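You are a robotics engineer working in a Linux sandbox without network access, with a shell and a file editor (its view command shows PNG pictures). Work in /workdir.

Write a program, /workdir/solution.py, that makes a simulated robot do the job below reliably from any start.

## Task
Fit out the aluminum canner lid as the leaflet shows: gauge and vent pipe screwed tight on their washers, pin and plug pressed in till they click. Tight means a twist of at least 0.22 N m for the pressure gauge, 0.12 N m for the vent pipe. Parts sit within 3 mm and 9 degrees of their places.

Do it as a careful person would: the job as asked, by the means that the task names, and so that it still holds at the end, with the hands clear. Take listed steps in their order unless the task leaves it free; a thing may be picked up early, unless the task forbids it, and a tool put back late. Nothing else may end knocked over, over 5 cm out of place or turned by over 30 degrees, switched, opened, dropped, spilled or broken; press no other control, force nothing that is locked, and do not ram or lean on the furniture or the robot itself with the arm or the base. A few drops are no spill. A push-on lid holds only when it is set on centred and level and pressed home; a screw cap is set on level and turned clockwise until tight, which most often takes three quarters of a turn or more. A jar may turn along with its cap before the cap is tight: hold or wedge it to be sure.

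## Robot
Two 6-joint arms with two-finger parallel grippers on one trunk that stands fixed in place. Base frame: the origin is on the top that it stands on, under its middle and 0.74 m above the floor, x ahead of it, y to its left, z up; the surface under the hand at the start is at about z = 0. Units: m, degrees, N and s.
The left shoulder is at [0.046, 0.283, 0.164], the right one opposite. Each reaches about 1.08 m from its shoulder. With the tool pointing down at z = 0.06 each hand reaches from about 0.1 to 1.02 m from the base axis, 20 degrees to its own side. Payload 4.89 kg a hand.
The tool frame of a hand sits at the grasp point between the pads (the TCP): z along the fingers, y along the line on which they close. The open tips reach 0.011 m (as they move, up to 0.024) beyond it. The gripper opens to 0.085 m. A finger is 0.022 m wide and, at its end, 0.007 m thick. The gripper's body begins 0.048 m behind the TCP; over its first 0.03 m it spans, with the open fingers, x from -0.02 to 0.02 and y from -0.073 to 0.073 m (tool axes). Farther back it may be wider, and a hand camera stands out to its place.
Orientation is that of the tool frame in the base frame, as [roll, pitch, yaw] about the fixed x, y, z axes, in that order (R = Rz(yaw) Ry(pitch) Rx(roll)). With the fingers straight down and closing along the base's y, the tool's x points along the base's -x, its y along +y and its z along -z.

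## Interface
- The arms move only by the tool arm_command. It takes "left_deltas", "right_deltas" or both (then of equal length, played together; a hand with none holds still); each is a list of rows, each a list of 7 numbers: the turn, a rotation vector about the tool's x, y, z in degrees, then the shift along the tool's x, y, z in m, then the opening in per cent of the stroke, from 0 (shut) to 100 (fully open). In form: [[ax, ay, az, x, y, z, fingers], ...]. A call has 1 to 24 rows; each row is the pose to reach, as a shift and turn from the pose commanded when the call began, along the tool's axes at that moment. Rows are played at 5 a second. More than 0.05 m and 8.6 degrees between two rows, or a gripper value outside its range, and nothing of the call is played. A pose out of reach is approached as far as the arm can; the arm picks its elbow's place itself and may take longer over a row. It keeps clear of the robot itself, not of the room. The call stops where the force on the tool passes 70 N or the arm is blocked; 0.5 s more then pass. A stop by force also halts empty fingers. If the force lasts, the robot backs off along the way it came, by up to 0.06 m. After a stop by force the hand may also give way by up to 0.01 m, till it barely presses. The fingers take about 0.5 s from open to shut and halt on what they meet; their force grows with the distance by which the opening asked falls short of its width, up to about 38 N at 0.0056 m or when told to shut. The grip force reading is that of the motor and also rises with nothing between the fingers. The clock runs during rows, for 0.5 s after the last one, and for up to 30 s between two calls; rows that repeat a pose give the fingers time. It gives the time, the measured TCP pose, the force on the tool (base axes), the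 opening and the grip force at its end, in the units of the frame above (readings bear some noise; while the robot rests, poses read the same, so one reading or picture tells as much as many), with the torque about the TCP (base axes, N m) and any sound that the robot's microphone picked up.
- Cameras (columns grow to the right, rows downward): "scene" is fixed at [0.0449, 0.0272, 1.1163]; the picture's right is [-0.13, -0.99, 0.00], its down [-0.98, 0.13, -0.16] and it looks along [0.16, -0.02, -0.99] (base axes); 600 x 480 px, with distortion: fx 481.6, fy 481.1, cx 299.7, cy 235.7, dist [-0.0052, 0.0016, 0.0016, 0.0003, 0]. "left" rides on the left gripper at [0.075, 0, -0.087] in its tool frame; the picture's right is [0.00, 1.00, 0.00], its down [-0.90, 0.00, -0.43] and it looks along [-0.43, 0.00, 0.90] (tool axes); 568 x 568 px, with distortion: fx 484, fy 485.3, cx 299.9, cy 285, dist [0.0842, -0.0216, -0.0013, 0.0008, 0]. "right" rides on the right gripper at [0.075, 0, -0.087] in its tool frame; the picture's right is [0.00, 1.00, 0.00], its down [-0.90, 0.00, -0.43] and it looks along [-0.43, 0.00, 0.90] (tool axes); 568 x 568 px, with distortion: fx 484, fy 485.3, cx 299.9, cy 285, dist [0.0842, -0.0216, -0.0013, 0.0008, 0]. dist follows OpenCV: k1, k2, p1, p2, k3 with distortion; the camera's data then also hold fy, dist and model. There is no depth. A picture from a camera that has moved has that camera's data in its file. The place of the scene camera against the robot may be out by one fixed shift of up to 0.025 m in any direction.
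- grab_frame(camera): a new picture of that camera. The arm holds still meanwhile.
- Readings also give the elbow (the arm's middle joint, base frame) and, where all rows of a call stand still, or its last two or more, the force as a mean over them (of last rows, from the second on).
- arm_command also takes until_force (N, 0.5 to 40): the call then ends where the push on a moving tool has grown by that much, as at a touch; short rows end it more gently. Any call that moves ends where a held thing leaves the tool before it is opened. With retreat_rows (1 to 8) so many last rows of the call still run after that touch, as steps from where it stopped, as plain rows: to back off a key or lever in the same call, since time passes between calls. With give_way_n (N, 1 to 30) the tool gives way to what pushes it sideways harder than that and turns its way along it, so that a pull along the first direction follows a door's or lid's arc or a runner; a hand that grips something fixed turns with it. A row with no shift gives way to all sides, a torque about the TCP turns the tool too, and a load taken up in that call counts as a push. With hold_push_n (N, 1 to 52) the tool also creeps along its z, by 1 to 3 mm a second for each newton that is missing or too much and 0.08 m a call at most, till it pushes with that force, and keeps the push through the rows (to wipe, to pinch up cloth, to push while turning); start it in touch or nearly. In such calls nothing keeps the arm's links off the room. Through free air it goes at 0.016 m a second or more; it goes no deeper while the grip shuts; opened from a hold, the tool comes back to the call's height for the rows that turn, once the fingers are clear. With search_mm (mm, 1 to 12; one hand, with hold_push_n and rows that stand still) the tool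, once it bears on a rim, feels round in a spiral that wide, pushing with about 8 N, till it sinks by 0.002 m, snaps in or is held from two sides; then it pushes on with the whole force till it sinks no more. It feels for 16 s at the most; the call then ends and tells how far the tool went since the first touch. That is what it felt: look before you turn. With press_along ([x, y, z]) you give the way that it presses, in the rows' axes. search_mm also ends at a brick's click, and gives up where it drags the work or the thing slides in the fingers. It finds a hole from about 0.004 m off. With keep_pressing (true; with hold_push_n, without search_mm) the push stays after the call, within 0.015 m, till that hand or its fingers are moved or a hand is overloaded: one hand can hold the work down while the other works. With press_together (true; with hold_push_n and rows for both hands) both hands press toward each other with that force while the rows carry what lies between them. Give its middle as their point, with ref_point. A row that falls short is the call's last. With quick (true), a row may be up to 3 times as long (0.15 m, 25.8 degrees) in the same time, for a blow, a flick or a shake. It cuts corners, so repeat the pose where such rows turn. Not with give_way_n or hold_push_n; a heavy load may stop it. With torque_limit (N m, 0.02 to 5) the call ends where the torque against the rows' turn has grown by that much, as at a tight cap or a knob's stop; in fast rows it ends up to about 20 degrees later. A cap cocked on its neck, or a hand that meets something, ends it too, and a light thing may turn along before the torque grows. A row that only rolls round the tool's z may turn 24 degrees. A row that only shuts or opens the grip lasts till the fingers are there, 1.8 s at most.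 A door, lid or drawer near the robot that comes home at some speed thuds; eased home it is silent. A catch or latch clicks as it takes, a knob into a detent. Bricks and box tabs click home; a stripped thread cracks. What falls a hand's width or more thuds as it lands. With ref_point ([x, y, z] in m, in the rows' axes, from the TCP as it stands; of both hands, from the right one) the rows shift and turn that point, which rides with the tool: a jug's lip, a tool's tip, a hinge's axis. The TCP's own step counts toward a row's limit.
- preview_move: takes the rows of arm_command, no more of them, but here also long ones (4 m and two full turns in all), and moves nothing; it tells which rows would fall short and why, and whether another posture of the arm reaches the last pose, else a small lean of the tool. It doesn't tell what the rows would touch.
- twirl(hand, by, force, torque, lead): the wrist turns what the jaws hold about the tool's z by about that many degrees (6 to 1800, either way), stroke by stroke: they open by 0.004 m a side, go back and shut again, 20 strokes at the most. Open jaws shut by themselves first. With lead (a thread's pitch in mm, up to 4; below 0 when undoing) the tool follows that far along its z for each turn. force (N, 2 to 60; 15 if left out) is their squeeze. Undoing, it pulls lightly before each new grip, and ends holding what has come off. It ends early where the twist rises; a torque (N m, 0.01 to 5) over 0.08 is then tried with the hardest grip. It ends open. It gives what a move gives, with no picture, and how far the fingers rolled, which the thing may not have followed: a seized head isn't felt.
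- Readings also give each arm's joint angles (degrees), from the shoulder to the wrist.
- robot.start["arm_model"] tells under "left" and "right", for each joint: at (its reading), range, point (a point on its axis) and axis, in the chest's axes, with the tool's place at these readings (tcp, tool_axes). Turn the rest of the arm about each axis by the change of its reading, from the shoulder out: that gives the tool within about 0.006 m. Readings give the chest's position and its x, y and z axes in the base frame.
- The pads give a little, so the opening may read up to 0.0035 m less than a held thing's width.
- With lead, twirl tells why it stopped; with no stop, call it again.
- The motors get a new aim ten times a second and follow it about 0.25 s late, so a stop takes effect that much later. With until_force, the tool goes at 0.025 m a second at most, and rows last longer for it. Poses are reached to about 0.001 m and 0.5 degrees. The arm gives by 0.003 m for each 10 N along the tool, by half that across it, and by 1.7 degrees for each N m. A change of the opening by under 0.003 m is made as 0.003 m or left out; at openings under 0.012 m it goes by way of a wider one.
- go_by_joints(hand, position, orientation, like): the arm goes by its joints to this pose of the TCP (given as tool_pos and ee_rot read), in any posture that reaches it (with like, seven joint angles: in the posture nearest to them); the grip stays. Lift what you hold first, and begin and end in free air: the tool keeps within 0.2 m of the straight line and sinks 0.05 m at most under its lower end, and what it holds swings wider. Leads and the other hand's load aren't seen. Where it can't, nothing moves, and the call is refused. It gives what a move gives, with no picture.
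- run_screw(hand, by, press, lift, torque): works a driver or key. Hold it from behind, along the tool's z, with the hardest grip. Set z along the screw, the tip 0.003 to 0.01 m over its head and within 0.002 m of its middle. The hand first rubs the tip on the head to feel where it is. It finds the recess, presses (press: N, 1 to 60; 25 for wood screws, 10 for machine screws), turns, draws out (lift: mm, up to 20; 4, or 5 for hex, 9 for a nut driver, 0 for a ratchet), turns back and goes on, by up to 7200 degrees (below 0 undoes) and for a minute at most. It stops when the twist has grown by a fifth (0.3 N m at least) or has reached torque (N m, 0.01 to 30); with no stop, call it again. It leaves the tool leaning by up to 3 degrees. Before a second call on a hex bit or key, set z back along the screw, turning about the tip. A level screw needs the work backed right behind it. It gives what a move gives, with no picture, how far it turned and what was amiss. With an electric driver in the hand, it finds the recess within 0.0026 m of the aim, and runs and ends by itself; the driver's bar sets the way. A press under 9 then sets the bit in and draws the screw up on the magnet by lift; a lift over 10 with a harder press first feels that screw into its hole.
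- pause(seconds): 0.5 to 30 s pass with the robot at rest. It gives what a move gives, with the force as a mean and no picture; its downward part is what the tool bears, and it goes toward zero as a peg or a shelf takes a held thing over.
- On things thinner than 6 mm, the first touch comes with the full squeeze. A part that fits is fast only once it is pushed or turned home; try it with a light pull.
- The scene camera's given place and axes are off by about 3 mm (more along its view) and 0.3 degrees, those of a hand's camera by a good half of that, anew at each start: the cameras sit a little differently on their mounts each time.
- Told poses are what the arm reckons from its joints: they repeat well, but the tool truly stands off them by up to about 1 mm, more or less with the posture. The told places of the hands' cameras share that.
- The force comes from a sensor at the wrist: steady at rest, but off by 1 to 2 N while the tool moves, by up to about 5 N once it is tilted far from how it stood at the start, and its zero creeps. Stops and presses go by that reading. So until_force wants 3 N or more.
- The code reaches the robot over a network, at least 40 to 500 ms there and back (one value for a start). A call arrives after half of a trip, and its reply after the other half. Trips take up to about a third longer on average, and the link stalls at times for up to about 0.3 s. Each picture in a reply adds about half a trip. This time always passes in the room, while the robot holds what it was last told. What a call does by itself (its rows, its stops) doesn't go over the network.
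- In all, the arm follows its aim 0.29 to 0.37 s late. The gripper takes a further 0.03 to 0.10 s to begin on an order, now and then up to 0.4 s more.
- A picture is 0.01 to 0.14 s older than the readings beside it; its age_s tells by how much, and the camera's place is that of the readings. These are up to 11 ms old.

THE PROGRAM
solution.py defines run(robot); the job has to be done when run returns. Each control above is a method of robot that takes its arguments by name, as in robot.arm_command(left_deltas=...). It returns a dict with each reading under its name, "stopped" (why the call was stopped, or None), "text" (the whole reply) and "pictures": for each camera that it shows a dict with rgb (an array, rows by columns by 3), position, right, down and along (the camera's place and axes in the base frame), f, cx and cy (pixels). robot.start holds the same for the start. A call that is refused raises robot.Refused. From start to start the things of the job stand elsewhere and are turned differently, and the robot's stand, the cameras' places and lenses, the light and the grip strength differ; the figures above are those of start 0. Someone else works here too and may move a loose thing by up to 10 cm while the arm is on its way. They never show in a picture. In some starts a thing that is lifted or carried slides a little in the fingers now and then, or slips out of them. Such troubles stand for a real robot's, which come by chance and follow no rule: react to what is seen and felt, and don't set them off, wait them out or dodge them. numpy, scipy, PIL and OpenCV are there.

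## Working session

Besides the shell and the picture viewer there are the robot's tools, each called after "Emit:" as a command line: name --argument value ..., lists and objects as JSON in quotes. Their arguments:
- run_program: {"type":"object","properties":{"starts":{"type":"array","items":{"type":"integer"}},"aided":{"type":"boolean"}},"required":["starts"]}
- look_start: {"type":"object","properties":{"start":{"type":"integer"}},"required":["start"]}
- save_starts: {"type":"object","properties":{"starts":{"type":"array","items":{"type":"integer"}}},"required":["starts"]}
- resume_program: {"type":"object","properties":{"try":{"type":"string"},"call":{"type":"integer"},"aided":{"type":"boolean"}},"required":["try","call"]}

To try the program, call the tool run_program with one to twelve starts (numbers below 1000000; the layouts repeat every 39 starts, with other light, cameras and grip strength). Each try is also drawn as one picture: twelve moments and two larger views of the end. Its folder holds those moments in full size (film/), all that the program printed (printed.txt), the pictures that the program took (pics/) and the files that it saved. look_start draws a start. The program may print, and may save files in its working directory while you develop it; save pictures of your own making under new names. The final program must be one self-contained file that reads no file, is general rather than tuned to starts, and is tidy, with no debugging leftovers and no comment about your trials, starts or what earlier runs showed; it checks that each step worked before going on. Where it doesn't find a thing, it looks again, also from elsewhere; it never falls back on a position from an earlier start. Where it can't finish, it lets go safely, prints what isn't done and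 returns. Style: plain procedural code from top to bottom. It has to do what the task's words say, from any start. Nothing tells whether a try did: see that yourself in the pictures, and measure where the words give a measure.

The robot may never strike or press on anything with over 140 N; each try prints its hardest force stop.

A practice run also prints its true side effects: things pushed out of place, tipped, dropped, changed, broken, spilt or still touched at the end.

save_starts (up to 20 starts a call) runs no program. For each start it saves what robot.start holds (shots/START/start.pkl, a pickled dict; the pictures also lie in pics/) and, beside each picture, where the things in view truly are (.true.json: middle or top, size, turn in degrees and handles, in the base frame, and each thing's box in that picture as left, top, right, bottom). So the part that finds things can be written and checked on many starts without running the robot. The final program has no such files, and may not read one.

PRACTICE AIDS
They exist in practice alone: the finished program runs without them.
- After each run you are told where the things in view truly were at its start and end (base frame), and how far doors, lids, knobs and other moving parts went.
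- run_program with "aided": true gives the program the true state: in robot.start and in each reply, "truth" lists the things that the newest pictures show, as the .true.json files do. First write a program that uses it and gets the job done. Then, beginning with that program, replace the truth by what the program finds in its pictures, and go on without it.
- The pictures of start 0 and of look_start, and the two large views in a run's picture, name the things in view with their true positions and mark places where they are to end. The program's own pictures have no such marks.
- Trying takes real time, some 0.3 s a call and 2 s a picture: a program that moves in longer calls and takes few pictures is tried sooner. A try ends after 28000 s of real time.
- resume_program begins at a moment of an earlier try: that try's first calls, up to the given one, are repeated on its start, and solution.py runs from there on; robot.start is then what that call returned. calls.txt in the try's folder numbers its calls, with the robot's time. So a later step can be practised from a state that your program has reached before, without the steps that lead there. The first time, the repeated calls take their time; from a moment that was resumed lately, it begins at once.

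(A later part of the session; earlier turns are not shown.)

View /workdir/runs/047_start428/film.png

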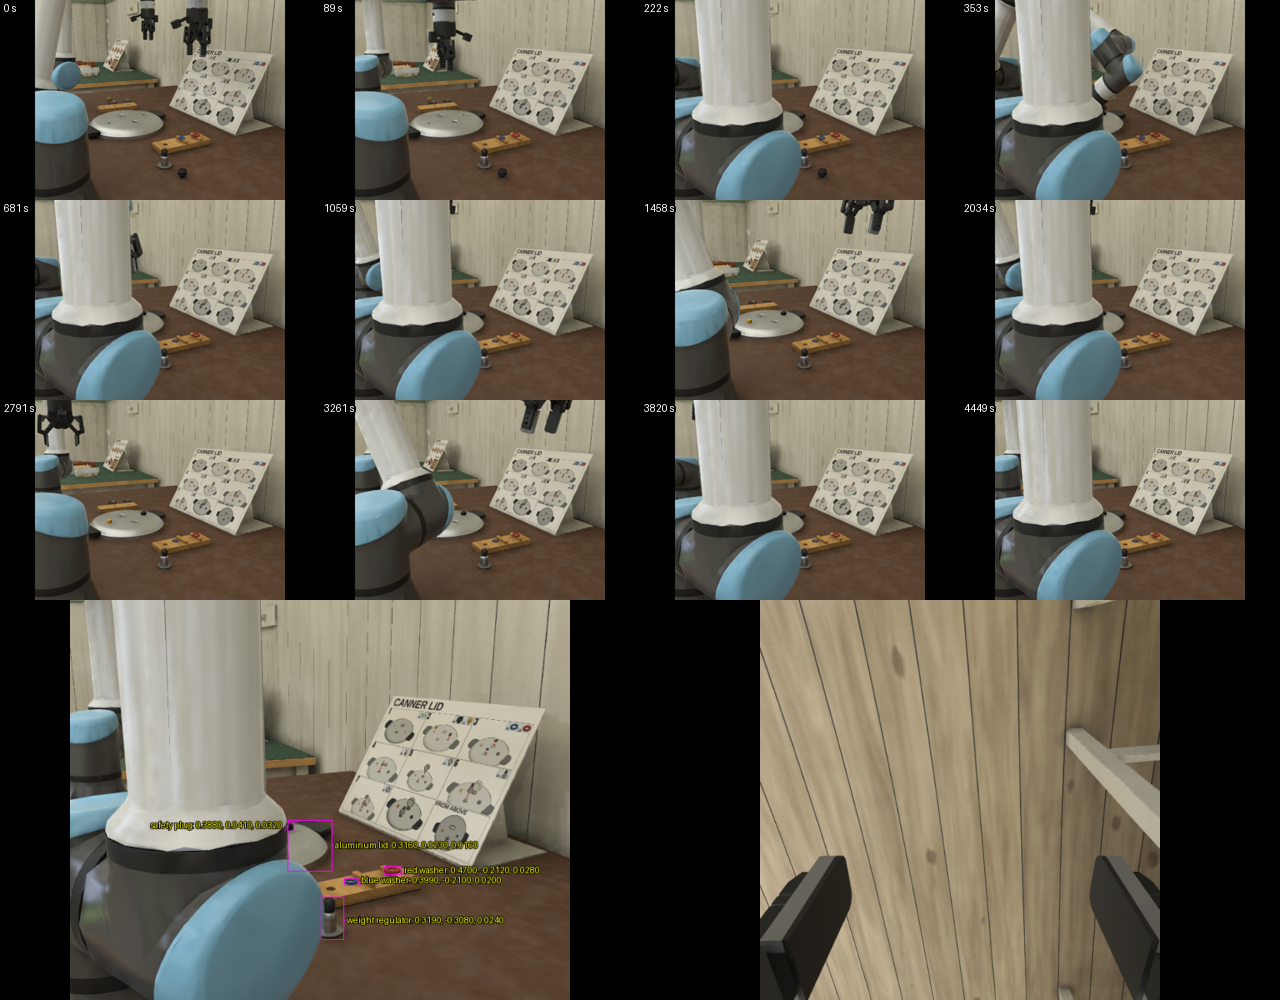

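```bash
cd /workdir && cat src/h_world.py src/i_look.py | cut -c1-170
```

```text
# ---------------------------------------------------------------- what stands where

LID_TOP, LID_RADIUS, HANDLE_TOP, BLOCK_TOP = 0.030, 0.135, 0.024, 0.018
PARTS = ("plug", "pin", "blue washer", "red washer", "vent", "gauge", "regulator", "ring 1", "ring 2")
LIKELY, SURE = 0.5, {"vent": 0.55, "regulator": 0.55}
# The material that gives a thing away, and the size in mm of the patch that it makes.
TELLTALES = {"pin": ("gold", 14), "plug": ("black", 20), "vent": ("gold", 16), "gauge": ("steel", 42),
             "ring": ("steel", 36), "regulator": ("black", 16), "red washer": ("red", 24), "blue washer": ("blue", 20),
             "block": ("wood", 80)}


def kind_of(name):
    return name.rstrip(" 12")


def middle(name, pose=None):
    return place(pose or cell["things"][name], middle_of(kind_of(name)))


def solids_of(kind, pose):
    """Boxes and cylinders that fill a thing."""
    solids = []
    for material, points, normals in SHAPES[kind]:
        size, centre = np.ptp(points, axis=0), (points.min(axis=0) + points.max(axis=0)) / 2
        if normals is None:
            solids.append(box(compose(pose, (centre, np.eye(3))), *size))
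        elif abs(size[0] - size[1]) > MM:
            solids.append(cylinder(compose(pose, (centre, turn("x", 90))), size[0] / 2, size[1]))
        elif material != "gap":
            solids.append(cylinder(compose(pose, (centre, np.eye(3))), size[0] / 2, size[2]))
    return solids


def lid_solids():
    """The lid's body, its handles and the rims round the washers' recesses."""
    if cell["lid"] is None:
        return []
    body = cylinder(shifted(cell["lid"], LID_TOP / 2 * UP), LID_RADIUS, LID_TOP)
    handles = box(shifted(cell["lid"], HANDLE_TOP / 2 * UP), 0.336, 0.08, HANDLE_TOP)
    rims = [cylinder((place(cell["lid"], np.array(LID_HOLES[hole][:3]) * MM), np.eye(3)), radius, 0.005)
            for hole, radius in (("gauge", 0.017), ("vent", 0.014))]
    return [body, handles, *rims]


def leaflet_solids():
    """The leaflet with some room round it, least at its foot; till it has been seen, the whole back of the table."""
    if "leaflet" not in cell["things"]:
        return [box((np.array([0.7, 0, 0.135]), np.eye(3)), 0.36, 0.9, 0.27)]
    sheet = compose(cell["things"]["leaflet"], SHEET)
    return [box(compose(sheet, (np.array([0, 0, -0.044]), np.eye(3))), 0.345, 0.44, 0.1),
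            box(compose(sheet, (np.array([0.03, 0, -0.04]), np.eye(3))), 0.285, 0.46, 0.11)]


def wall_solids():
    """The wall, which may begin right behind the leaflet, and bounds to both sides, where others work."""
    back = max(0.7, cell["things"]["leaflet"][0][0] + 0.1) if "leaflet" in cell["things"] else 0.7
    return [box((np.array(centre), np.eye(3)), 2, 2, 2) for centre in ([back + 1, 0, 0], [0, 2.12, 0], [0, -2.12, 0])]


def known_solids(without=()):
    """Everything on and round the table, but for what a hand holds."""
    solids = lid_solids() + leaflet_solids() + wall_solids()
    for name, pose in cell["things"].items():
        if name not in (*without, cell["held"], "leaflet"):
            solids += solids_of(kind_of(name), pose)
    return solids


def load_balls(hand):
    """Balls that fill what a hand holds, in the tool's axes."""
    if cell["held"] is None or cell["holder"] != hand:
        return None
    balls = []
    for (centre, axes), (radius, half) in solids_of(kind_of(cell["held"]), cell["in hand"]):
        size = min(radius, half)
        steps = np.linspace(-1, 1, 5)[:, None] * (half - size) * axes[:, 2]
        rim = [axes @ direction(angle) * (radius - size) for angle in range(0, 360, 45)]
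        balls += [np.r_[centre + step, size] for step in (steps if half > radius else rim)]
    return np.array(balls)


def clutter_height():
    return 0.085 if "leaflet" not in cell["things"] else max([0.05] + [
        place(pose, points_of(kind_of(name)))[:, 2].max() for name, pose in cell["things"].items()
        if name in PARTS and name not in cell["fitted"] and name != cell["held"]])


def support(point):
    """The spot under a point on which a thing would rest: on the lid, its handles, a block, a bar or the table."""
    carriers = lid_solids()[:2] + [solids_of(kind_of(name), pose)[0] for name, pose in cell["things"].items()
                                   if kind_of(name) in ("block", "bar")]
    tops = [centre[2] + half[-1] for (centre, axes), half in carriers
            if distance_to(((centre, axes), half), np.r_[point[:2], centre[2]]) < 0]
    return np.r_[point[:2], round(max(tops, default=0.0), 4)]


def robot_solids():
    """The trunk and the feet of both arms."""
    feet = [cylinder((cell["base"][hand] * [1, 1, 0.7], np.eye(3)), 0.072, 0.23) for hand in HANDS]
    return trunk_solids() + feet


def in_line_of_sight(eye, points, solids):
    """For rows of points, whether no solid lies between them and the eye."""
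    rays = eye + np.linspace(0, 1, 40)[:, None, None] * (np.atleast_2d(points) - eye)
    return np.all([distance_to(solid, rays).min(axis=0) > 0.004 for solid in solids], axis=0)


def screens():
    return robot_solids() + (leaflet_solids() if "leaflet" in cell["things"] else [])


def shown_in(view, points):
    """For rows of points, whether the view has them in plain sight."""
    pixels = project(view, np.atleast_2d(points))
    columns, rows = np.clip(pixels, 0, np.array(view["rgb"].shape[1::-1]) - 1).astype(int).T
    return (hidden_in(view)[rows, columns] == 0) & in_line_of_sight(camera_of(view)[0], points, screens())


def cues_at(point):
    """On the lid and right beside it, steel is told by its edges, not by its colour. So is black on the lid's handles."""
    near = any(distance_to(solid, point * [1, 1, 0]) < 0.015 for solid in lid_solids()[:2])
    return dict.fromkeys(["steel"] * near + ["black"] * int(support(point)[2] == HANDLE_TOP), "edges")


def blobs(view, material, size, centre, half):
    """Points near centre round which a view shows a patch of a material, about this size."""
    pitch = size / 10
    values = overhead(view, colour_maps(view)[material], centre, half + size, pitch)
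    contrast = cv2.GaussianBlur(values, (0, 0), 4) - cv2.GaussianBlur(values, (0, 0), 10)
    rows, columns = np.nonzero((contrast > 0.3) & (contrast == cv2.dilate(contrast, np.ones((25, 25)))))
    order = np.argsort(-contrast[rows, columns])
    points = centre + np.stack([columns - len(values) // 2, rows - len(values) // 2, 0 * rows], axis=1)[order] * pitch
    return points[shown_in(view, points)][:8] if len(points) else []


def leads(view, kind, centre, half):
    """Points at which a view may show a thing.

    On the lid a gauge gives itself away by its brass and a ring not at all; nor does the plug on a handle.
    """
    material, size = TELLTALES[kind]
    blends = {"steel": LID_TOP, "black": HANDLE_TOP}.get(material)
    points = [point for point in blobs(view, material, size * MM, centre, half) if support(point)[2] != blends]
    if kind == "gauge":
        points += list(blobs(view, "gold", 20 * MM, centre, half))
    if kind in ("ring", "plug", "regulator"):
        grid = itertools.product((-0.09, -0.03, 0.03, 0.09), repeat=2) if kind == "ring" else ((-0.15, 0), (0.15, 0))
        grid = place(cell["lid"], [(x, y, blends) for x, y in grid])
        points += list(grid[shown_in(view, grid) & (np.abs(grid - centre).max(axis=1) < half)])
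    return points


def sightings(views, kind, centre=np.array([0.35, 0, 0]), half=0.72):
    """Likeness and pose wherever the views show something like a thing of this kind, the likeliest first."""
    rough, reach = [], 0.06 if kind == "ring" else 0.012 + 0.6 * span_of(kind)
    for view in views:
        for point in leads(view, kind, np.r_[centre[:2], 0.02], half):
            spot, cues = support(point) * [1, 1, kind != "block"], cues_at(point)
            if "washer" in kind and spot[2] == BLOCK_TOP and "bar 1" not in cell["things"]:
                spot[2] += 0.008
            fits = scan(view, kind, spot, 0.035 if spot[2] in (LID_TOP, HANDLE_TOP) else reach, cues)
            rough += [(score, pose, view, cues) for score, pose in fits
                      if ("black" in cues) == ("black" in cues_at(middle(kind, pose)))]
    found = []
    for score, pose, view, cues in sorted(rough, key=lambda entry: -entry[0]):
        repeats = sum(norm(middle(kind, pose) - middle(kind, other)) < 0.025 for _, other in found)
        if score > 0.25 and len(found) < 10 and repeats < 2:
            found.append(refine([view], kind, pose, level_motions(kind, pose), cues, fineness=35))
    return sorted(found, key=lambda entry: -entry[0])


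def see_seated(views, kind, pose):
    """The likeness and pose of a part that sits on the lid near a pose."""
    return refine(views, "seated " + kind, pose, np.eye(6)[:2], {"steel": None})


def see_leaflet(views):
    """The likeness and pose of the leaflet, from the three views that show most of it. It stands clear of the lid."""
    rough = [entry for view in views for y in (-0.25, 0, 0.25)
             for entry in scan(view, "leaflet", np.array([0.6, y, 0]), 0.14, {})]
    fits, span = [], span_of("leaflet")
    for _, pose in sorted(rough, key=lambda entry: -entry[0])[:8]:
        sights = [window(view, "leaflet", middle("leaflet", pose), 2 * span, span / 40, {}) for view in views]
        best = [views[i] for i in np.argsort([likeness([sight], "leaflet", pose) for sight in sights])[-3:]]
        score, pose = refine(best, "leaflet", pose, level_motions("leaflet", pose), {}, fineness=40)
        foot = place(compose(pose, SHEET), np.linspace([-0.164, -0.2, 0], [-0.164, 0.2, 0], 9))
        if all(distance_to(solid, foot).min() > 0 for solid in lid_solids()[:1]):
            fits.append((score, pose))
    return max(fits, key=lambda entry: entry[0], default=(0, None))


# ---------------------------------------------------------------- looking round

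# Survey views for the left hand (mirrored for the right one): the point looked at, heading and lean.
SURVEYS = ([((0.47, 0.40), 0, -10), ((0.45, 0.02), 0, -10), ((0.17, 0.14), -90, -15), ((0.12, -0.28), -90, 10)],
           [((0.36, 0.52), 60, -15), ((0.62, 0.30), -40, 0), ((0.30, -0.12), -60, -25), ((0.03, -0.2), -120, 10),
            ((0.22, -0.48), -90, 25)])


def viewing_pose(point, distance, yaw, lean):
    """The tool pose that has a point in the middle of the hand camera's picture, or above what the hand holds."""
    axes = tool_axes(yaw, lean)
    return point - axes @ (CAMERA_PLACE + distance * CAMERA_AXES @ [0, -0.28 if cell["held"] else 0, 1]), axes


def survey_views(plan):
    views = []
    for hand in sorted(HANDS, key=lambda hand: np.abs(joints_of(hand) - PARKED).max() < 5):
        cell["opening"][hand] = STROKE
        for (x, y), yaw, lean in plan:
            side = mirror(hand)[1]
            try:
                travel(hand, viewing_pose(np.array([x, y * side, 0]), 0.46, yaw * side, lean))
                views.append(snap(hand))
            except Setback as trouble:
                print("Skipped a view:", trouble)
    return views


def look_at(point, earlier=(), distance=0.2, hands=HANDS, without=(), along=None):
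    """A close view of a point, from well aside of the earlier ones, or as nearly along a level line as may be."""
    poses = [viewing_pose(point, distance, yaw, lean) for lean in (0, -12, 12, -25, 25, 38) for yaw in range(0, 360, 15)]
    eyes = np.array([place(pose, CAMERA_PLACE) for pose in poses])
    solids, best = known_solids(), (np.inf, None, None)
    costs = np.array([angle_between(pose[1][:, 2], -UP) / 25 for pose in poses])
    blinds = known_solids(without) + robot_solids()
    costs += [4 * (not in_line_of_sight(eye, point + 0.1 * (eye - point), blinds)[0]) for eye in eyes]
    for view in earlier:
        costs += [max(0, 46 - angle_between(eye - point, camera_of(view)[0] - point)) / 8 for eye in eyes]
    if along is not None:
        costs += 8 * np.maximum(0.6 - np.abs((eyes - point) @ along) / distance, 0)
    for hand in hands:
        joints = inverse(hand, *map(np.array, zip(*poses)))
        free = clearance(hand, joints, STROKE, solids, load_balls(hand)) > 0.008
        total = np.where(free, costs + cell["glare"][hand] + np.abs(joints - joints_of(hand)).max(axis=1) / 150, np.inf)
        best = min(best, (total.min(), hand, poses[total.argmin()]), key=lambda entry: entry[0])
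    if best[1] is None:
        raise Setback("there is no way to look there")
    if load_balls(best[1]) is None:
        cell["opening"][best[1]] = STROKE
    travel(best[1], best[2])
    return snap(best[1])


def set_lid(pose):
    """Notes where the lid is, and with it the parts on it."""
    cell["lid"] = pose
    for name, seat in cell["fitted"].items():
        cell["things"][name] = compose(pose, seat)


def taken(kind, pose, name):
    """Whether a sighting is of something else that is known."""
    point = middle(kind, pose)
    for other in set(cell["things"]) & set(PARTS) - {name, cell["held"]}:
        known = kind_of(other), cell["things"][other]
        touching = any(distance_to(solid, point) < 0.003 for solid in solids_of(*known))
        if touching or norm((middle(other) - point)[:2]) < 0.016:
            return True
        for mine, theirs in itertools.product(SHAPES[kind], SHAPES[known[0]]):
            apart = place(pose, mine[1].mean(axis=0)) - place(known[1], theirs[1].mean(axis=0))
            if mine[0] == theirs[0] and norm(apart[:2]) < 0.013:
                return True
    return False


def note_parts(views, names, **where):
    """Gives each of these parts the likeliest sighting that no other thing accounts for, or else the place that it had."""
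    found = [(score - (0, 0.15, 0.22)[len(cues_at(middle(kind, pose)))], kind, pose)
             for kind in sorted({kind_of(name) for name in names}) for score, pose in sightings(views, kind, **where)]
    before = {name: cell["things"].pop(name) for name in names if name in cell["things"]}
    for score, kind, pose in sorted(found, key=lambda entry: -entry[0]):
        wanted = [name for name in names if kind_of(name) == kind and name not in cell["things"]]
        doubted = any(other == kind and norm(point - middle(kind, pose)) < 0.02 for other, point in cell["false"])
        if wanted and score > 0.45 and not doubted and not taken(kind, pose, wanted[0]):
            cell["things"][wanted[0]] = pose
    for name, pose in before.items():
        if name not in cell["things"] and not taken(kind_of(name), pose, name):
            cell["things"][name] = pose


def note_furniture(views):
    """Finds the lid and the leaflet."""
    lids = [see_lid(view, np.array([0.35, 0]), 0.33) for view in views]
    pose, _ = max(lids, key=lambda entry: len(entry[1]), default=(None, {}))
    if pose:
        set_lid(pose)
    score, pose = see_leaflet(views)
    if score > 0.3:
        cell["things"]["leaflet"] = pose


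def note_blocks(views):
    """Finds the blocks and the holes in them, as points on each block with their diameters."""
    found = []
    for score, pose in sightings(views, "block"):
        if score > 0.45 and all(norm(pose[0] - other[0]) > 0.055 for other in found):
            found.append(pose)
    for name in [name for name in cell["things"] if kind_of(name) in ("block", "bar")]:
        del cell["things"][name]
    cell["holes"] = []
    for name, pose in zip(("block 1", "block 2"), found):
        cell["things"][name] = pose
        spots = [(place(invert(pose), point), size) for view in views if shown_in(view, pose[0] + BLOCK_TOP * UP)[0]
                 for point, size in dark_spots(view, pose[0] + BLOCK_TOP * UP, 0.1) if size > 0.008]
        spots = [(point, size) for point, size in spots if abs(point[0]) < 0.075 and abs(point[1]) < 0.02]
        while spots:
            same = [spot for spot in spots if norm(spot[0] - spots[0][0]) < 0.008]
            spots = [spot for spot in spots if norm(spot[0] - same[0][0]) >= 0.008]
            cell["holes"].append((name, np.mean([spot[0] for spot in same], axis=0), np.median([spot[1] for spot in same])))


def note_bars():
    """A washer that lies above a block has a bar under it, across the block."""
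    for number, washer in (("1", "blue washer"), ("2", "red washer")):
        pose = cell["things"].get(washer)
        for name, block in list(cell["things"].items()):
            if pose and kind_of(name) == "block" and washer not in cell["fitted"]:
                along, across, _ = place(invert(block), pose[0])
                if abs(along) < 0.085 and abs(across) < 0.03:
                    cell["things"]["bar " + number] = place(block, [along, 0, BLOCK_TOP]), block[1]


def take_stock(views):
    """Finds everything that is not yet on the lid."""
    note_blocks(views)
    note_parts(views, [name for name in PARTS if name not in cell["fitted"]])
    note_bars()


def look_round(thorough=False):
    views = survey_views(SURVEYS[0] + SURVEYS[1] * thorough)
    note_furniture(views)
    take_stock(views)


def face_forward(pose):
    """The standing gauge's pose, turned so that its printed face looks along its -y."""
    centre = place(pose, DIAL_CENTRE)
    view = look_at(centre, without=["gauge"], along=pose[1][:, 1])
    side = np.sign((camera_of(view)[0] - centre) @ pose[1][:, 1])
    x, z = np.meshgrid(*[np.arange(-20, 20, 0.4)] * 2)
    pixels = project(view, place(pose, np.stack([x, 0 * x + 11.5 * side, z + 43], axis=2) * MM))
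    grey = cv2.remap(view["rgb"].mean(axis=2), pixels.astype(np.float32), None, cv2.INTER_LINEAR)
    strokes = grey < 0.8 * cv2.morphologyEx(cv2.GaussianBlur(grey, (0, 0), 0.7), cv2.MORPH_CLOSE, disc(9))
    printed = strokes[np.hypot(x, z) < 19].mean() > 0.04
    print('  face',side,round(strokes[np.hypot(x, z) < 19].mean(),3),round((camera_of(view)[0] - centre) @ pose[1][:, 1]/0.2,2)); cv2.imwrite(f"face{cell['robot'].n}.png"
    return pose if printed == (side < 0) else (pose[0], pose[1] @ turn("z", 180))


def tipping_motions(kind, pose):
    """Shifts along all three axes, and the turns that change a thing's looks."""
    axes = pose[1].T if kind == "gauge" else np.array([np.cross(UP, pose[1][:, 2]), UP])
    axes = np.eye(3)[:2] if norm(axes[0]) < 0.1 else axes
    return np.vstack([np.eye(6)[:3], np.c_[0 * axes, axes * 0.1 / span_of(kind)]])


def measure(views, kind, point):
    """The likeness and pose of a thing near a point: at rest on what is under it, or else leaning on something."""
    cues = cues_at(point)
    rough = [pose for view in views for _, pose in scan(view, kind, support(point), 0.025, cues)]
    fits = [refine(views, kind, pose, level_motions(kind, pose), cues) for pose in rough]
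    fits.sort(key=lambda entry: -entry[0])
    score, pose = fits[0]
    leaning = [refine(views, kind, pose, tipping_motions(kind, pose), cues, 2e-4)]
    if leaning[0][0] < 0.7 and "washer" not in kind:
        for _, start in fits[:2]:
            _, start = refine(views, kind, start, tipping_motions(kind, start), cues, 2e-5, 30, widely=True)
            leaning.append(refine(views, kind, start, tipping_motions(kind, start), cues, 2e-4))
    best = max(leaning, key=lambda entry: entry[0])
    print('  inspect', kind, round(score,2), round(best[0],2), middle(kind,pose)*1e3, (middle(kind,best[1])-middle(kind,pose))*1e3, round(angle_between(pose[1][:,2],UP)),
    return best if best[0] > score + (0.05 if cues else 0.11) and "washer" not in kind else (score, pose)


def inspect(name, point):
    """Looks at a point from two sides; the likeness and pose of the part there."""
    kind, views = kind_of(name), [look_at(point, without=[name])]
    if max([score for score, _ in scan(views[0], kind, support(point), 0.025, cues_at(point))], default=0) < 0.3:
        return 0.0, None
    views.append(look_at(point, views, without=[name]))
    missing = [other for other in PARTS if other not in cell["things"]]
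    if missing:
        note_parts(views, missing, centre=point, half=0.1)
    score, pose = measure(views, kind, point)
    terr(name,pose) #D
    bars = [bar for other, bar in cell["things"].items() if kind_of(other) == "bar" and norm(bar[0] - pose[0]) < 0.025]
    return score, (pose[0], bars[0][1]) if bars and "washer" in kind else pose


def locate(name):
    """Finds a loose part exactly: where it was last seen, or else after looking all round again."""
    for attempt in range(5):
        if name in cell["things"]:
            point = middle(name)
            score, pose = inspect(name, point)
            if score > max(LIKELY, SURE.get(kind_of(name), 0.68) - 0.05 * attempt) and not taken(kind_of(name), pose, name):
                cell["things"][name] = pose
                return
            del cell["things"][name]
            if attempt and score < LIKELY:
                cell["false"].append((kind_of(name), point))
        print('  survey for',name) #D
        look_round(thorough=attempt > 0)
    cell["false"] = []
    raise Setback(f"the {name} is not to be found")
```

```bash
cd /workdir && cat src/e_see.py src/g_fit.py | cut -c1-170; cat off.py
```

```text
# ---------------------------------------------------------------- pictures

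def snap(hand):
    """A picture from a hand's camera at rest, with what is needed to measure in it."""
    picture = cell["robot"].grab_frame(camera=hand)["pictures"][hand]
    cell["last view"] = make_view(hand, picture)
    return cell["last view"]


def make_view(hand, picture):
    matrix = np.array([[picture["f"], 0, picture["cx"]], [0, picture.get("fy", picture["f"]), picture["cy"]], [0, 0, 1]])
    dist = np.array(picture.get("dist", np.zeros(5)), float)
    rgb = cv2.undistort(np.asarray(picture["rgb"], np.float32), matrix, dist)
    return {"hand": hand, "rgb": rgb, "matrix": matrix, "tool": pose_of(hand), "width": width_of(hand)}


def camera_of(view):
    return compose(view["tool"], cell["mount"][view["hand"]])


def project(view, points, camera=None):
    """Pixels of points given in the base frame."""
    pixels = place(invert(camera or camera_of(view)), points) @ view["matrix"].T
    return pixels[..., :2] / np.maximum(pixels[..., 2:], 1e-3)


def overhead(view, image, centre, half, pitch):
    """An image of the view as it lies on the level plane through centre: columns along x, rows along y."""
    count = int(round(half / pitch))
    steps = np.arange(-count, count + 1) * pitch
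    grid = np.stack([*np.meshgrid(steps, steps), np.zeros((len(steps),) * 2)], axis=2) + centre
    return cv2.remap(image, project(view, grid).astype(np.float32), None, cv2.INTER_LINEAR)


def disc(diameter):
    return cv2.getStructuringElement(cv2.MORPH_ELLIPSE, (int(diameter) | 1,) * 2)


def dark_spots(view, centre, half, pitch=0.4 * MM):
    """Middles and diameters of the round dark holes in a lighter surface that lies level with centre."""
    grey = overhead(view, view["rgb"].max(axis=2), centre, half, pitch)
    size = int(0.017 / pitch) | 1
    around = cv2.morphologyEx(cv2.GaussianBlur(grey, (0, 0), 1), cv2.MORPH_CLOSE, np.ones((size, size)))
    darkness = 1 - grey / (around + 1)
    cores = cv2.morphologyEx(np.uint8((darkness > 0.5) & (around > 70)), cv2.MORPH_OPEN, disc(0.005 / pitch))
    count, labels, stats, _ = cv2.connectedComponentsWithStats(cores)
    spots = []
    for label in range(1, count):
        left, top, wide, high, _ = stats[label]
        window = np.s_[max(top - 4, 0):top + high + 4, max(left - 4, 0):left + wide + 4]
        core = np.uint8(labels[window] == label)
        depth = np.median(darkness[window][core > 0])
        weight = np.clip((darkness[window] / depth - 0.3) / 0.4, 0, 1) * cv2.dilate(core, disc(5))
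        moments = cv2.moments(weight)
        low, up = np.linalg.eigvalsh([[moments["mu20"], moments["mu11"]], [moments["mu11"], moments["mu02"]]])
        if low > 0.6 * up:
            middle = np.array([moments["m10"], moments["m01"]]) / moments["m00"] + [window[1].start, window[0].start]
            diameter = 2 * np.sqrt(moments["m00"] / np.pi) * pitch
            spots.append((centre + np.r_[(middle - len(grey) // 2) * pitch, 0], diameter))
    return spots


# ---------------------------------------------------------------- shapes

def lathe(material, *outline):
    """A convex round piece from (height, radius) pairs in mm: material, points and the surface normals there."""
    outline = np.array([(outline[0][0], 0), *outline, (outline[-1][0], 0)]) * MM
    spokes = np.array([direction(angle) for angle in range(0, 360, 15)])
    points, normals = [], []
    for a, b in zip(outline, outline[1:]):
        rise, spread = (b - a) / norm(b - a)
        points += [a[0] * UP + a[1] * spokes, b[0] * UP + b[1] * spokes]
        normals += [rise * spokes - spread * UP] * 2
    return material, np.vstack(points), np.vstack(normals)


def cuboid(material, xs, ys, zs):
    return material, np.array(list(itertools.product(xs, ys, zs))) * MM, None


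def moved(piece, pose):
    return piece[0], place(pose, piece[1]), None if piece[2] is None else piece[2] @ pose[1].T


def annulus(material, inner, outer, height):
    return [lathe(material, (0, outer), (height, outer)), lathe("gap", (0, inner)), lathe("gap", (height, inner))]


# Each part stands along its z, with z = 0 at the face that it is seated on.
DIAL_CENTRE = 0.043 * UP
DIAL = moved(lathe("steel", (-11.5, 26), (-10, 27), (10, 27), (11.5, 26)), (DIAL_CENTRE, turn("x", 90)))
THREAD = lathe("gold", (-11, 4), (-10, 4.8), (0, 4.8))
SHEET = (np.array([0.0, 0.0, 0.133]), turn("y", -54))
SHAPES = {
    "pin": [lathe("steel", (-13, 3), (-10, 4), (0, 4)), lathe("gold", (0, 8.5), (11, 8.5), (12, 7.5))],
    "plug": [lathe("black", (-9, 4.5), (-5.5, 6), (0, 6)), lathe("black", (0, 11), (8, 11), (11, 6))],
    "vent": [THREAD, lathe("gold", (0, 9.3), (11, 9.3)), lathe("steel", (11, 3.25), (36, 3.25), (38, 2.5))],
    "gauge": [THREAD, lathe("gold", (0, 11.7), (11, 11.7)), lathe("gold", (11, 6), (17, 6)), DIAL],
    "regulator": [lathe("steel", (0, 19), (4, 19)), lathe("steel", (4, 9.75), (27, 9.75), (31, 8.25)),
                  lathe("black", (31, 8.25), (45, 8.25), (47, 6))],
    "ring": annulus("steel", 10.5, 20, 10),
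    "red washer": annulus("red", 5.75, 13, 3),
    "blue washer": annulus("blue", 5.75, 10, 3),
    "block": [cuboid("wood", (-85, 85), (-30, 30), (0, 18))],
    "bar": [cuboid("wood", (-5, 5), (-26, 26), (0, 8))],
    "leaflet": [moved(cuboid("neutral", (-164, -90), (-210, 210), (0,)), SHEET),
                moved(cuboid("paper", (-90, -40), (-240, 240), (0,)), SHEET)],
}
SHAPES.update({"seated " + kind: [piece for piece in pieces if piece[1][:, 2].min() > -MM]
               for kind, pieces in SHAPES.items()})
# The tilts at which a thing comes to rest, each with the headings worth trying.
ALL_ROUND, HALF_ROUND = range(0, 360, 20), range(0, 180, 15)
RESTS = {
    "pin": {90: ALL_ROUND, 180: [0]}, "plug": {0: [0], 180: [0], 90: ALL_ROUND, 54: ALL_ROUND},
    "vent": {90: ALL_ROUND, 0: [0]}, "gauge": {90: ALL_ROUND, 0: HALF_ROUND}, "regulator": {0: [0], 103: ALL_ROUND},
    "ring": {0: [0]}, "red washer": {0: [0]}, "blue washer": {0: [0]},
    "block": {0: HALF_ROUND}, "leaflet": {0: range(-30, 31, 6)},
}


@functools.lru_cache(None)
def points_of(kind):
    return np.vstack([piece[1] for piece in SHAPES[kind]])


@functools.lru_cache(None)
def middle_of(kind):
    points = points_of(kind)
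    return (points.min(axis=0) + points.max(axis=0)) / 2


@functools.lru_cache(None)
def span_of(kind):
    return np.linalg.norm(points_of(kind) - middle_of(kind), axis=1).max()


def resting(kind, spot, yaw, tilt):
    """The pose of a thing that rests on a spot, its middle straight above it. Upright on a block, it stands in a hole."""
    axes = turn("z", yaw) @ turn("x", tilt)
    position = spot - axes @ middle_of(kind)
    position[2] = spot[2] - (0 if tilt == 0 and spot[2] == BLOCK_TOP else (points_of(kind) @ axes[2]).min())
    return position, axes


# ---------------------------------------------------------------- fitting shapes to pictures

BURNT_OUT = 252


def ramp(values, no, yes):
    return np.clip((values - no) / (yes - no) * 2 - 1, -1, 1)


def fill_hull(image, pixels, value):
    if len(pixels) > 2:
        cv2.fillConvexPoly(image, cv2.convexHull(np.int32(np.clip(pixels, -1e4, 1e4) * 16)), value, shift=4)


def table_tint(views):
    """The logarithmic colour of the table, which fills most of these views."""
    pixels = np.vstack([view["rgb"][20:330:4, 20:-20:4].reshape(-1, 3) for view in views])
    colours = np.log(pixels[pixels[:, 0] < BURNT_OUT] + 4)
    return np.median(colours - colours[:, 1:2], axis=0)


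def glare_in(views):
    """The handicap for a camera whose pictures are largely burnt out."""
    return 10 * max(np.mean([view["rgb"][..., 0] > BURNT_OUT for view in views]) - 0.2, 0)


def hidden_in(view):
    """Marks the pixels that show the fingers or the picture's empty margin."""
    hidden = cv2.dilate(np.uint8(view["rgb"].max(axis=2) == 0), disc(5))
    tip, half = tip_reach(view["width"]) / MM, view["width"] / 2 / MM
    for side in (-1, 1):
        pad = cuboid(None, (-11.5, 11.5), (half, half + 8.5), (tip + 0.5, tip - 40))[1]
        link = np.vstack([cuboid(None, (-8, 8), (half + 5, half + 13), (tip - 5,))[1],
                          cuboid(None, (-20, 20), (half + 5, half + 50), (tip - 40, -48))[1]])
        for points in (pad, link):
            fill_hull(hidden, project(view, place(view["tool"], points * [1, side, 1])), 1)
    return hidden


def colour_maps(view):
    """For each material, how much every pixel looks like it: from -1 to 1, and 0 where the view is hidden."""
    if "maps" not in view:
        rgb = cv2.GaussianBlur(view["rgb"], (0, 0), 0.8)
        colours, glare = np.log(rgb + 4) - cell["tint"][view["hand"]], 0.25 * (rgb > BURNT_OUT)
        red, blue = colours[..., 0] - colours[..., 1], colours[..., 2] - colours[..., 1]
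        # What lies beyond the brightest value is guessed: red from blue, and the rest as a fixed step.
        red, light = np.clip(-2.5 * blue, red, red + glare[..., 0]), colours.mean(axis=2) + glare[..., 1]
        shown = np.float32(1 - hidden_in(view))
        table = (np.abs(red) < 0.08) & (np.abs(blue) < 0.12) & (shown > 0)
        light -= np.median(light[table]) if table.sum() > 500 else np.median(light) - 0.75
        neutral = np.minimum(ramp(red, -0.07, -0.19), ramp(blue, -0.15, 0.0))
        maps = {"neutral": neutral, "steel": np.minimum(neutral, ramp(light, -0.5, -0.1)),
                "black": np.minimum(neutral, ramp(light, 0.3, -0.1)), "gold": ramp(blue - glare[..., 1], -0.45, -0.8),
                "wood": np.minimum(ramp(blue, -0.1, -0.3), ramp(blue, -0.9, -0.7)),
                "red": np.minimum(ramp(red, 0.2, 0.6), ramp(blue, -0.6, -0.3)),
                "blue": ramp(blue - red, 0.55, 0.95)}
        view["maps"] = {material: np.float32(values * shown) for material, values in maps.items()}
        view["light"], view["shown"] = np.float32(light), shown
    return view["maps"]


def edges_in(image, blur):
    """The slope of an image over one blur, and its direction as the cosine and sine of twice its angle."""
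    smooth = cv2.GaussianBlur(np.float32(image), (0, 0), blur)
    slope, angle = cv2.cartToPolar(cv2.Sobel(smooth, -1, 1, 0), cv2.Sobel(smooth, -1, 0, 1))
    return slope[..., None] * blur / 8, np.dstack([np.cos(2 * angle), np.sin(2 * angle)])


def window(view, kind, centre, half, pitch, cues):
    """The overhead maps round a point for one kind of thing.

    A material is told by its colour, unless the cues say that it is told by its "edges" or not at all.
    """
    materials = {piece[0] for piece in SHAPES[kind]} & set(colour_maps(view))
    maps = {material: overhead(view, view["maps"][material], centre, half, pitch)
            for material in sorted(materials - set(cues))}
    edged = {material for material in materials if cues.get(material) == "edges"}
    if edged:
        light, shown = (overhead(view, view[key], centre, half, pitch) for key in ("light", "shown"))
        slope, bearing = edges_in(light, max(0.025 * span_of(kind) / pitch, 0.6))
        maps["edges"] = 1.15 * bearing * slope / (slope + 0.003) * shown[..., None]
    return {"eye": camera_of(view)[0], "centre": centre, "pitch": pitch, "maps": maps, "edged": edged}


def stencils(sight, kind, pose, size):
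    """For each map of a window: the stencil that a thing at this pose fits best, and the weight of that map.

    A material shows inside its outline and not in a margin round it. The colour of bare steel counts only where
    it mirrors the room; elsewhere it takes the colour of what is beneath.
    """
    names, eye, plane = [name for name in sight["maps"] if name != "edges"], sight["eye"], sight["centre"]
    labels, faces, *outlines = np.zeros((len(names) + 2, size, size), np.uint8)
    eye_height = place(invert(pose), eye)[2]
    for material, points, normals in sorted(SHAPES[kind], key=lambda piece: -abs(piece[1][:, 2].mean() - eye_height)):
        rays = place(pose, points) - eye
        on_plane = eye + rays * (plane[2] - eye[2]) / np.minimum(rays[:, 2:], -MM)
        pixels = (on_plane - plane)[:, :2] / sight["pitch"] + size // 2
        fill_hull(labels, pixels, 0 if material == "gap" else 255)
        fill_hull(faces, pixels, int(material in sight["edged"]))
        if material in names:
            fill_hull(outlines[names.index(material)], pixels, 1)
        if material in {"steel"} | sight["edged"]:
            normals = normals @ pose[1].T
            facing = -np.sum(rays * normals, axis=1)
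            for end in (np.s_[:48], np.s_[-48:]):
                fill_hull(faces, pixels[end][facing[end] > 0], 3)
            pixels = pixels[(facing > 0) & (rays[:, 2] + 2 * facing * normals[:, 2] > 0.25 * rays[:, 2])]
        if material in names:
            fill_hull(labels, pixels, names.index(material) + 1)
    reach = np.ones((2 * max(2, int(0.1 * span_of(kind) / sight["pitch"])) + 1,) * 2, np.uint8)
    found = []
    for i, name in enumerate(names):
        inside, margin = np.float32(labels == i + 1), np.float32(cv2.dilate(outlines[i], reach) & (labels == 0))
        stencil = (inside / (inside.sum() + 1) - margin / (margin.sum() + 1)) / 2
        found.append((sight["maps"][name], stencil, inside.sum() ** 0.3 + 1e-6))
    if "edges" in sight["maps"]:
        slope, bearing = edges_in(faces, 0.5)
        found.append((sight["maps"]["edges"], bearing * slope / (slope.sum() + 1), np.count_nonzero(faces) ** 0.3 + 1e-6))
    return found


def likeness(sights, kind, pose):
    """How well windows agree with a thing at a pose: 1 at best, about 0 for none."""
    total = 0.0
    for sight in sights:
        parts = stencils(sight, kind, pose, len(next(iter(sight["maps"].values()))))
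        total += np.average([np.vdot(values, stencil) for values, stencil, _ in parts], weights=[part[2] for part in parts])
    return float(total / len(sights))


def refine(views, kind, pose, motions, cues, stiffness=0.0, fineness=70, widely=False):
    """The best likeness near a pose, or widely round it, and the pose that has it.

    Each motion is a row of a shift in mm and a turn about the thing's middle in degrees, in the base frame.
    """
    middle, span = place(pose, middle_of(kind)), span_of(kind)
    sights = [window(view, kind, middle, 2 * span, span / fineness, cues) for view in views]

    def stepped(x):
        motion = x @ motions
        swing = Rotation.from_rotvec(motion[3:], degrees=True).as_matrix()
        return middle + motion[:3] * MM + swing @ (pose[0] - middle), swing @ pose[1]

    def cost(x):
        return np.sum(stiffness * x ** 2) - likeness(sights, kind, stepped(x))

    x = np.zeros(len(motions))
    if widely:
        bounds = [(-450 * span, 450 * span)] * len(x)
        x = differential_evolution(cost, bounds, strategy="randtobest1bin", maxiter=45, popsize=10,
                                   seed=0, polish=False, x0=x).x
    for reach in (span / 0.012, span / 0.04):
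        simplex = x + np.vstack([0 * x, np.eye(len(x))]) * reach
        x = minimize(cost, x, method="Nelder-Mead", options={"initial_simplex": simplex, "xatol": reach / 12, "fatol": 1}).x
    return likeness(sights, kind, stepped(x)), stepped(x)


def level_motions(kind, pose):
    """The ways in which a resting thing can lie differently: along x, along y and, unless it stands round, in heading."""
    motions = np.eye(6)[[0, 1, 5]] * [1, 1, 1, 1, 1, 0.06 / span_of(kind)]
    return motions[:2] if abs(pose[1][2, 2]) > 0.99 and len(RESTS[kind].get(0, [0])) == 1 else motions


def scan(view, kind, spot, reach, cues):
    """For each resting tilt, the pose within reach of a spot that a coarse search likes best, with its likeness."""
    span = span_of(kind)
    pitch, found = span / 14, []
    for tilt, yaws in RESTS[kind].items():
        centre = place(resting(kind, spot, 0, tilt), middle_of(kind))
        sight, best = window(view, kind, centre, 2 * span + reach, pitch, cues), (0.0, None)
        if max(values.max() for values in sight["maps"].values()) < 0.3:
            continue
        for yaw in yaws:
            pose = resting(kind, spot, yaw, tilt)
            parts = stencils(sight, kind, pose, 57)
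            scores = [cv2.matchTemplate(values, stencil, cv2.TM_CCORR) for values, stencil, _ in parts]
            scores = np.average(scores, axis=0, weights=[part[2] for part in parts])
            _, score, _, peak = cv2.minMaxLoc(scores)
            if score > best[0]:
                best = score, shifted(pose, np.r_[(np.array(peak) - len(scores) // 2) * pitch, 0])
        found += [best] if best[1] else []
    return found
import glob,sys,pickle,data,os
def load(*parts):
    G={}
    exec(''.join(open(f).read() for f in sorted(glob.glob('/workdir/src/*.py'))),G)
    G['np'].set_printoptions(precision=2,suppress=True,linewidth=190)
    return G
def views(G,d):
    s,F=data.frames(d); cell=G['cell']; G['read_arms'](s)
    cell['mount']={h:(G['CAMERA_PLACE'].copy(),G['CAMERA_AXES'].copy()) for h in G['HANDS']}
    V=[]
    for f in F:
        cell['now']=f['now']; v=G['make_view'](f['hand'],f['pic']); v['truth']=f['truth']; v['i']=f['i']; v['pic']=f['pic']; v['now']=f['now']; V.append(v)
    return s,V
NAMES={'pin':'lock pin','plug':'safety plug','vent':'vent pipe','gauge':'pressure gauge','regulator':'weight regulator','ring':'weight ring','red washer':'red washer','blue washer':'blue washer'}
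def prepare(G,d):
    """views with tint and (right) mount calibrated"""
    s,V=views(G,d); cell=G['cell']; np=G['np']
    cell['tint']={h:G['table_tint']([v for v in V if v['hand']==h and G['camera_of'](v)[0][2]>0.35]) for h in G['HANDS']}
    T=[t for v in V for t in v['truth'] if t['name']=='aluminum lid'][-1]; lid=G['level_pose'](*T['centre'][:2],T['yaw'])
    for h in G['HANDS']:
        cell['mount'][h],l,e=G['fit_mount'](h,[v for v in V if v['hand']==h],lid)
    cell['lid']=l
    return s,V
def overlay(G,view,kind,pose,size=180,steel={}):
    np=G['np']; cv2=G['cv2']
    c=G['place'](pose,G['middle_of'](kind)); half=1.6*G['span_of'](kind); pitch=half/(size//2)
    im=G['overhead'](view,view['rgb'],c,half,pitch)[...,::-1].clip(0,255).astype(np.uint8).copy()
    s=G['window'](view,kind,c,half,pitch,steel)
    for (m,a,b),col in zip(G['stencils'](s,kind,pose,len(im)),[(0,255,0),(255,0,255)]):
        a=np.uint8(a>0) if a.ndim==2 else np.uint8(np.abs(a).sum(2)>np.abs(a).max()/4)
        im[(a>0)&(cv2.erode(a,np.ones((3,3)))==0)&((np.indices(a.shape).sum(0)//3)%2==0)]=col
    return im
def state(G,run,n,upto=None):
    import logs
    d=glob.glob('/workdir/runs/'+run)[0]; L=logs.load(d); cell=G['cell']
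    cell.update(pickle.load(open(f'{d}/state_{n}.pkl','rb'))); cell['now']=[r for k,_,r in L[:(upto or n)+1] if k!='grab_frame'][-1]
    i=max(i for i in range((upto or n)+1) if L[i][0]=='grab_frame'); h=L[i][1]['camera']; now=cell['now']
    cell['now']=[r for k,_,r in L[:i] if k!='grab_frame'][-1]; cell['last view']=G['make_view'](h,L[i][2]['pictures'][h]); cell['now']=now
    return L
def truth(L,name,upto=None):
    return [t for _,_,r in L[:upto] for t in r.get('truth') or [] if t['name']==name]
```

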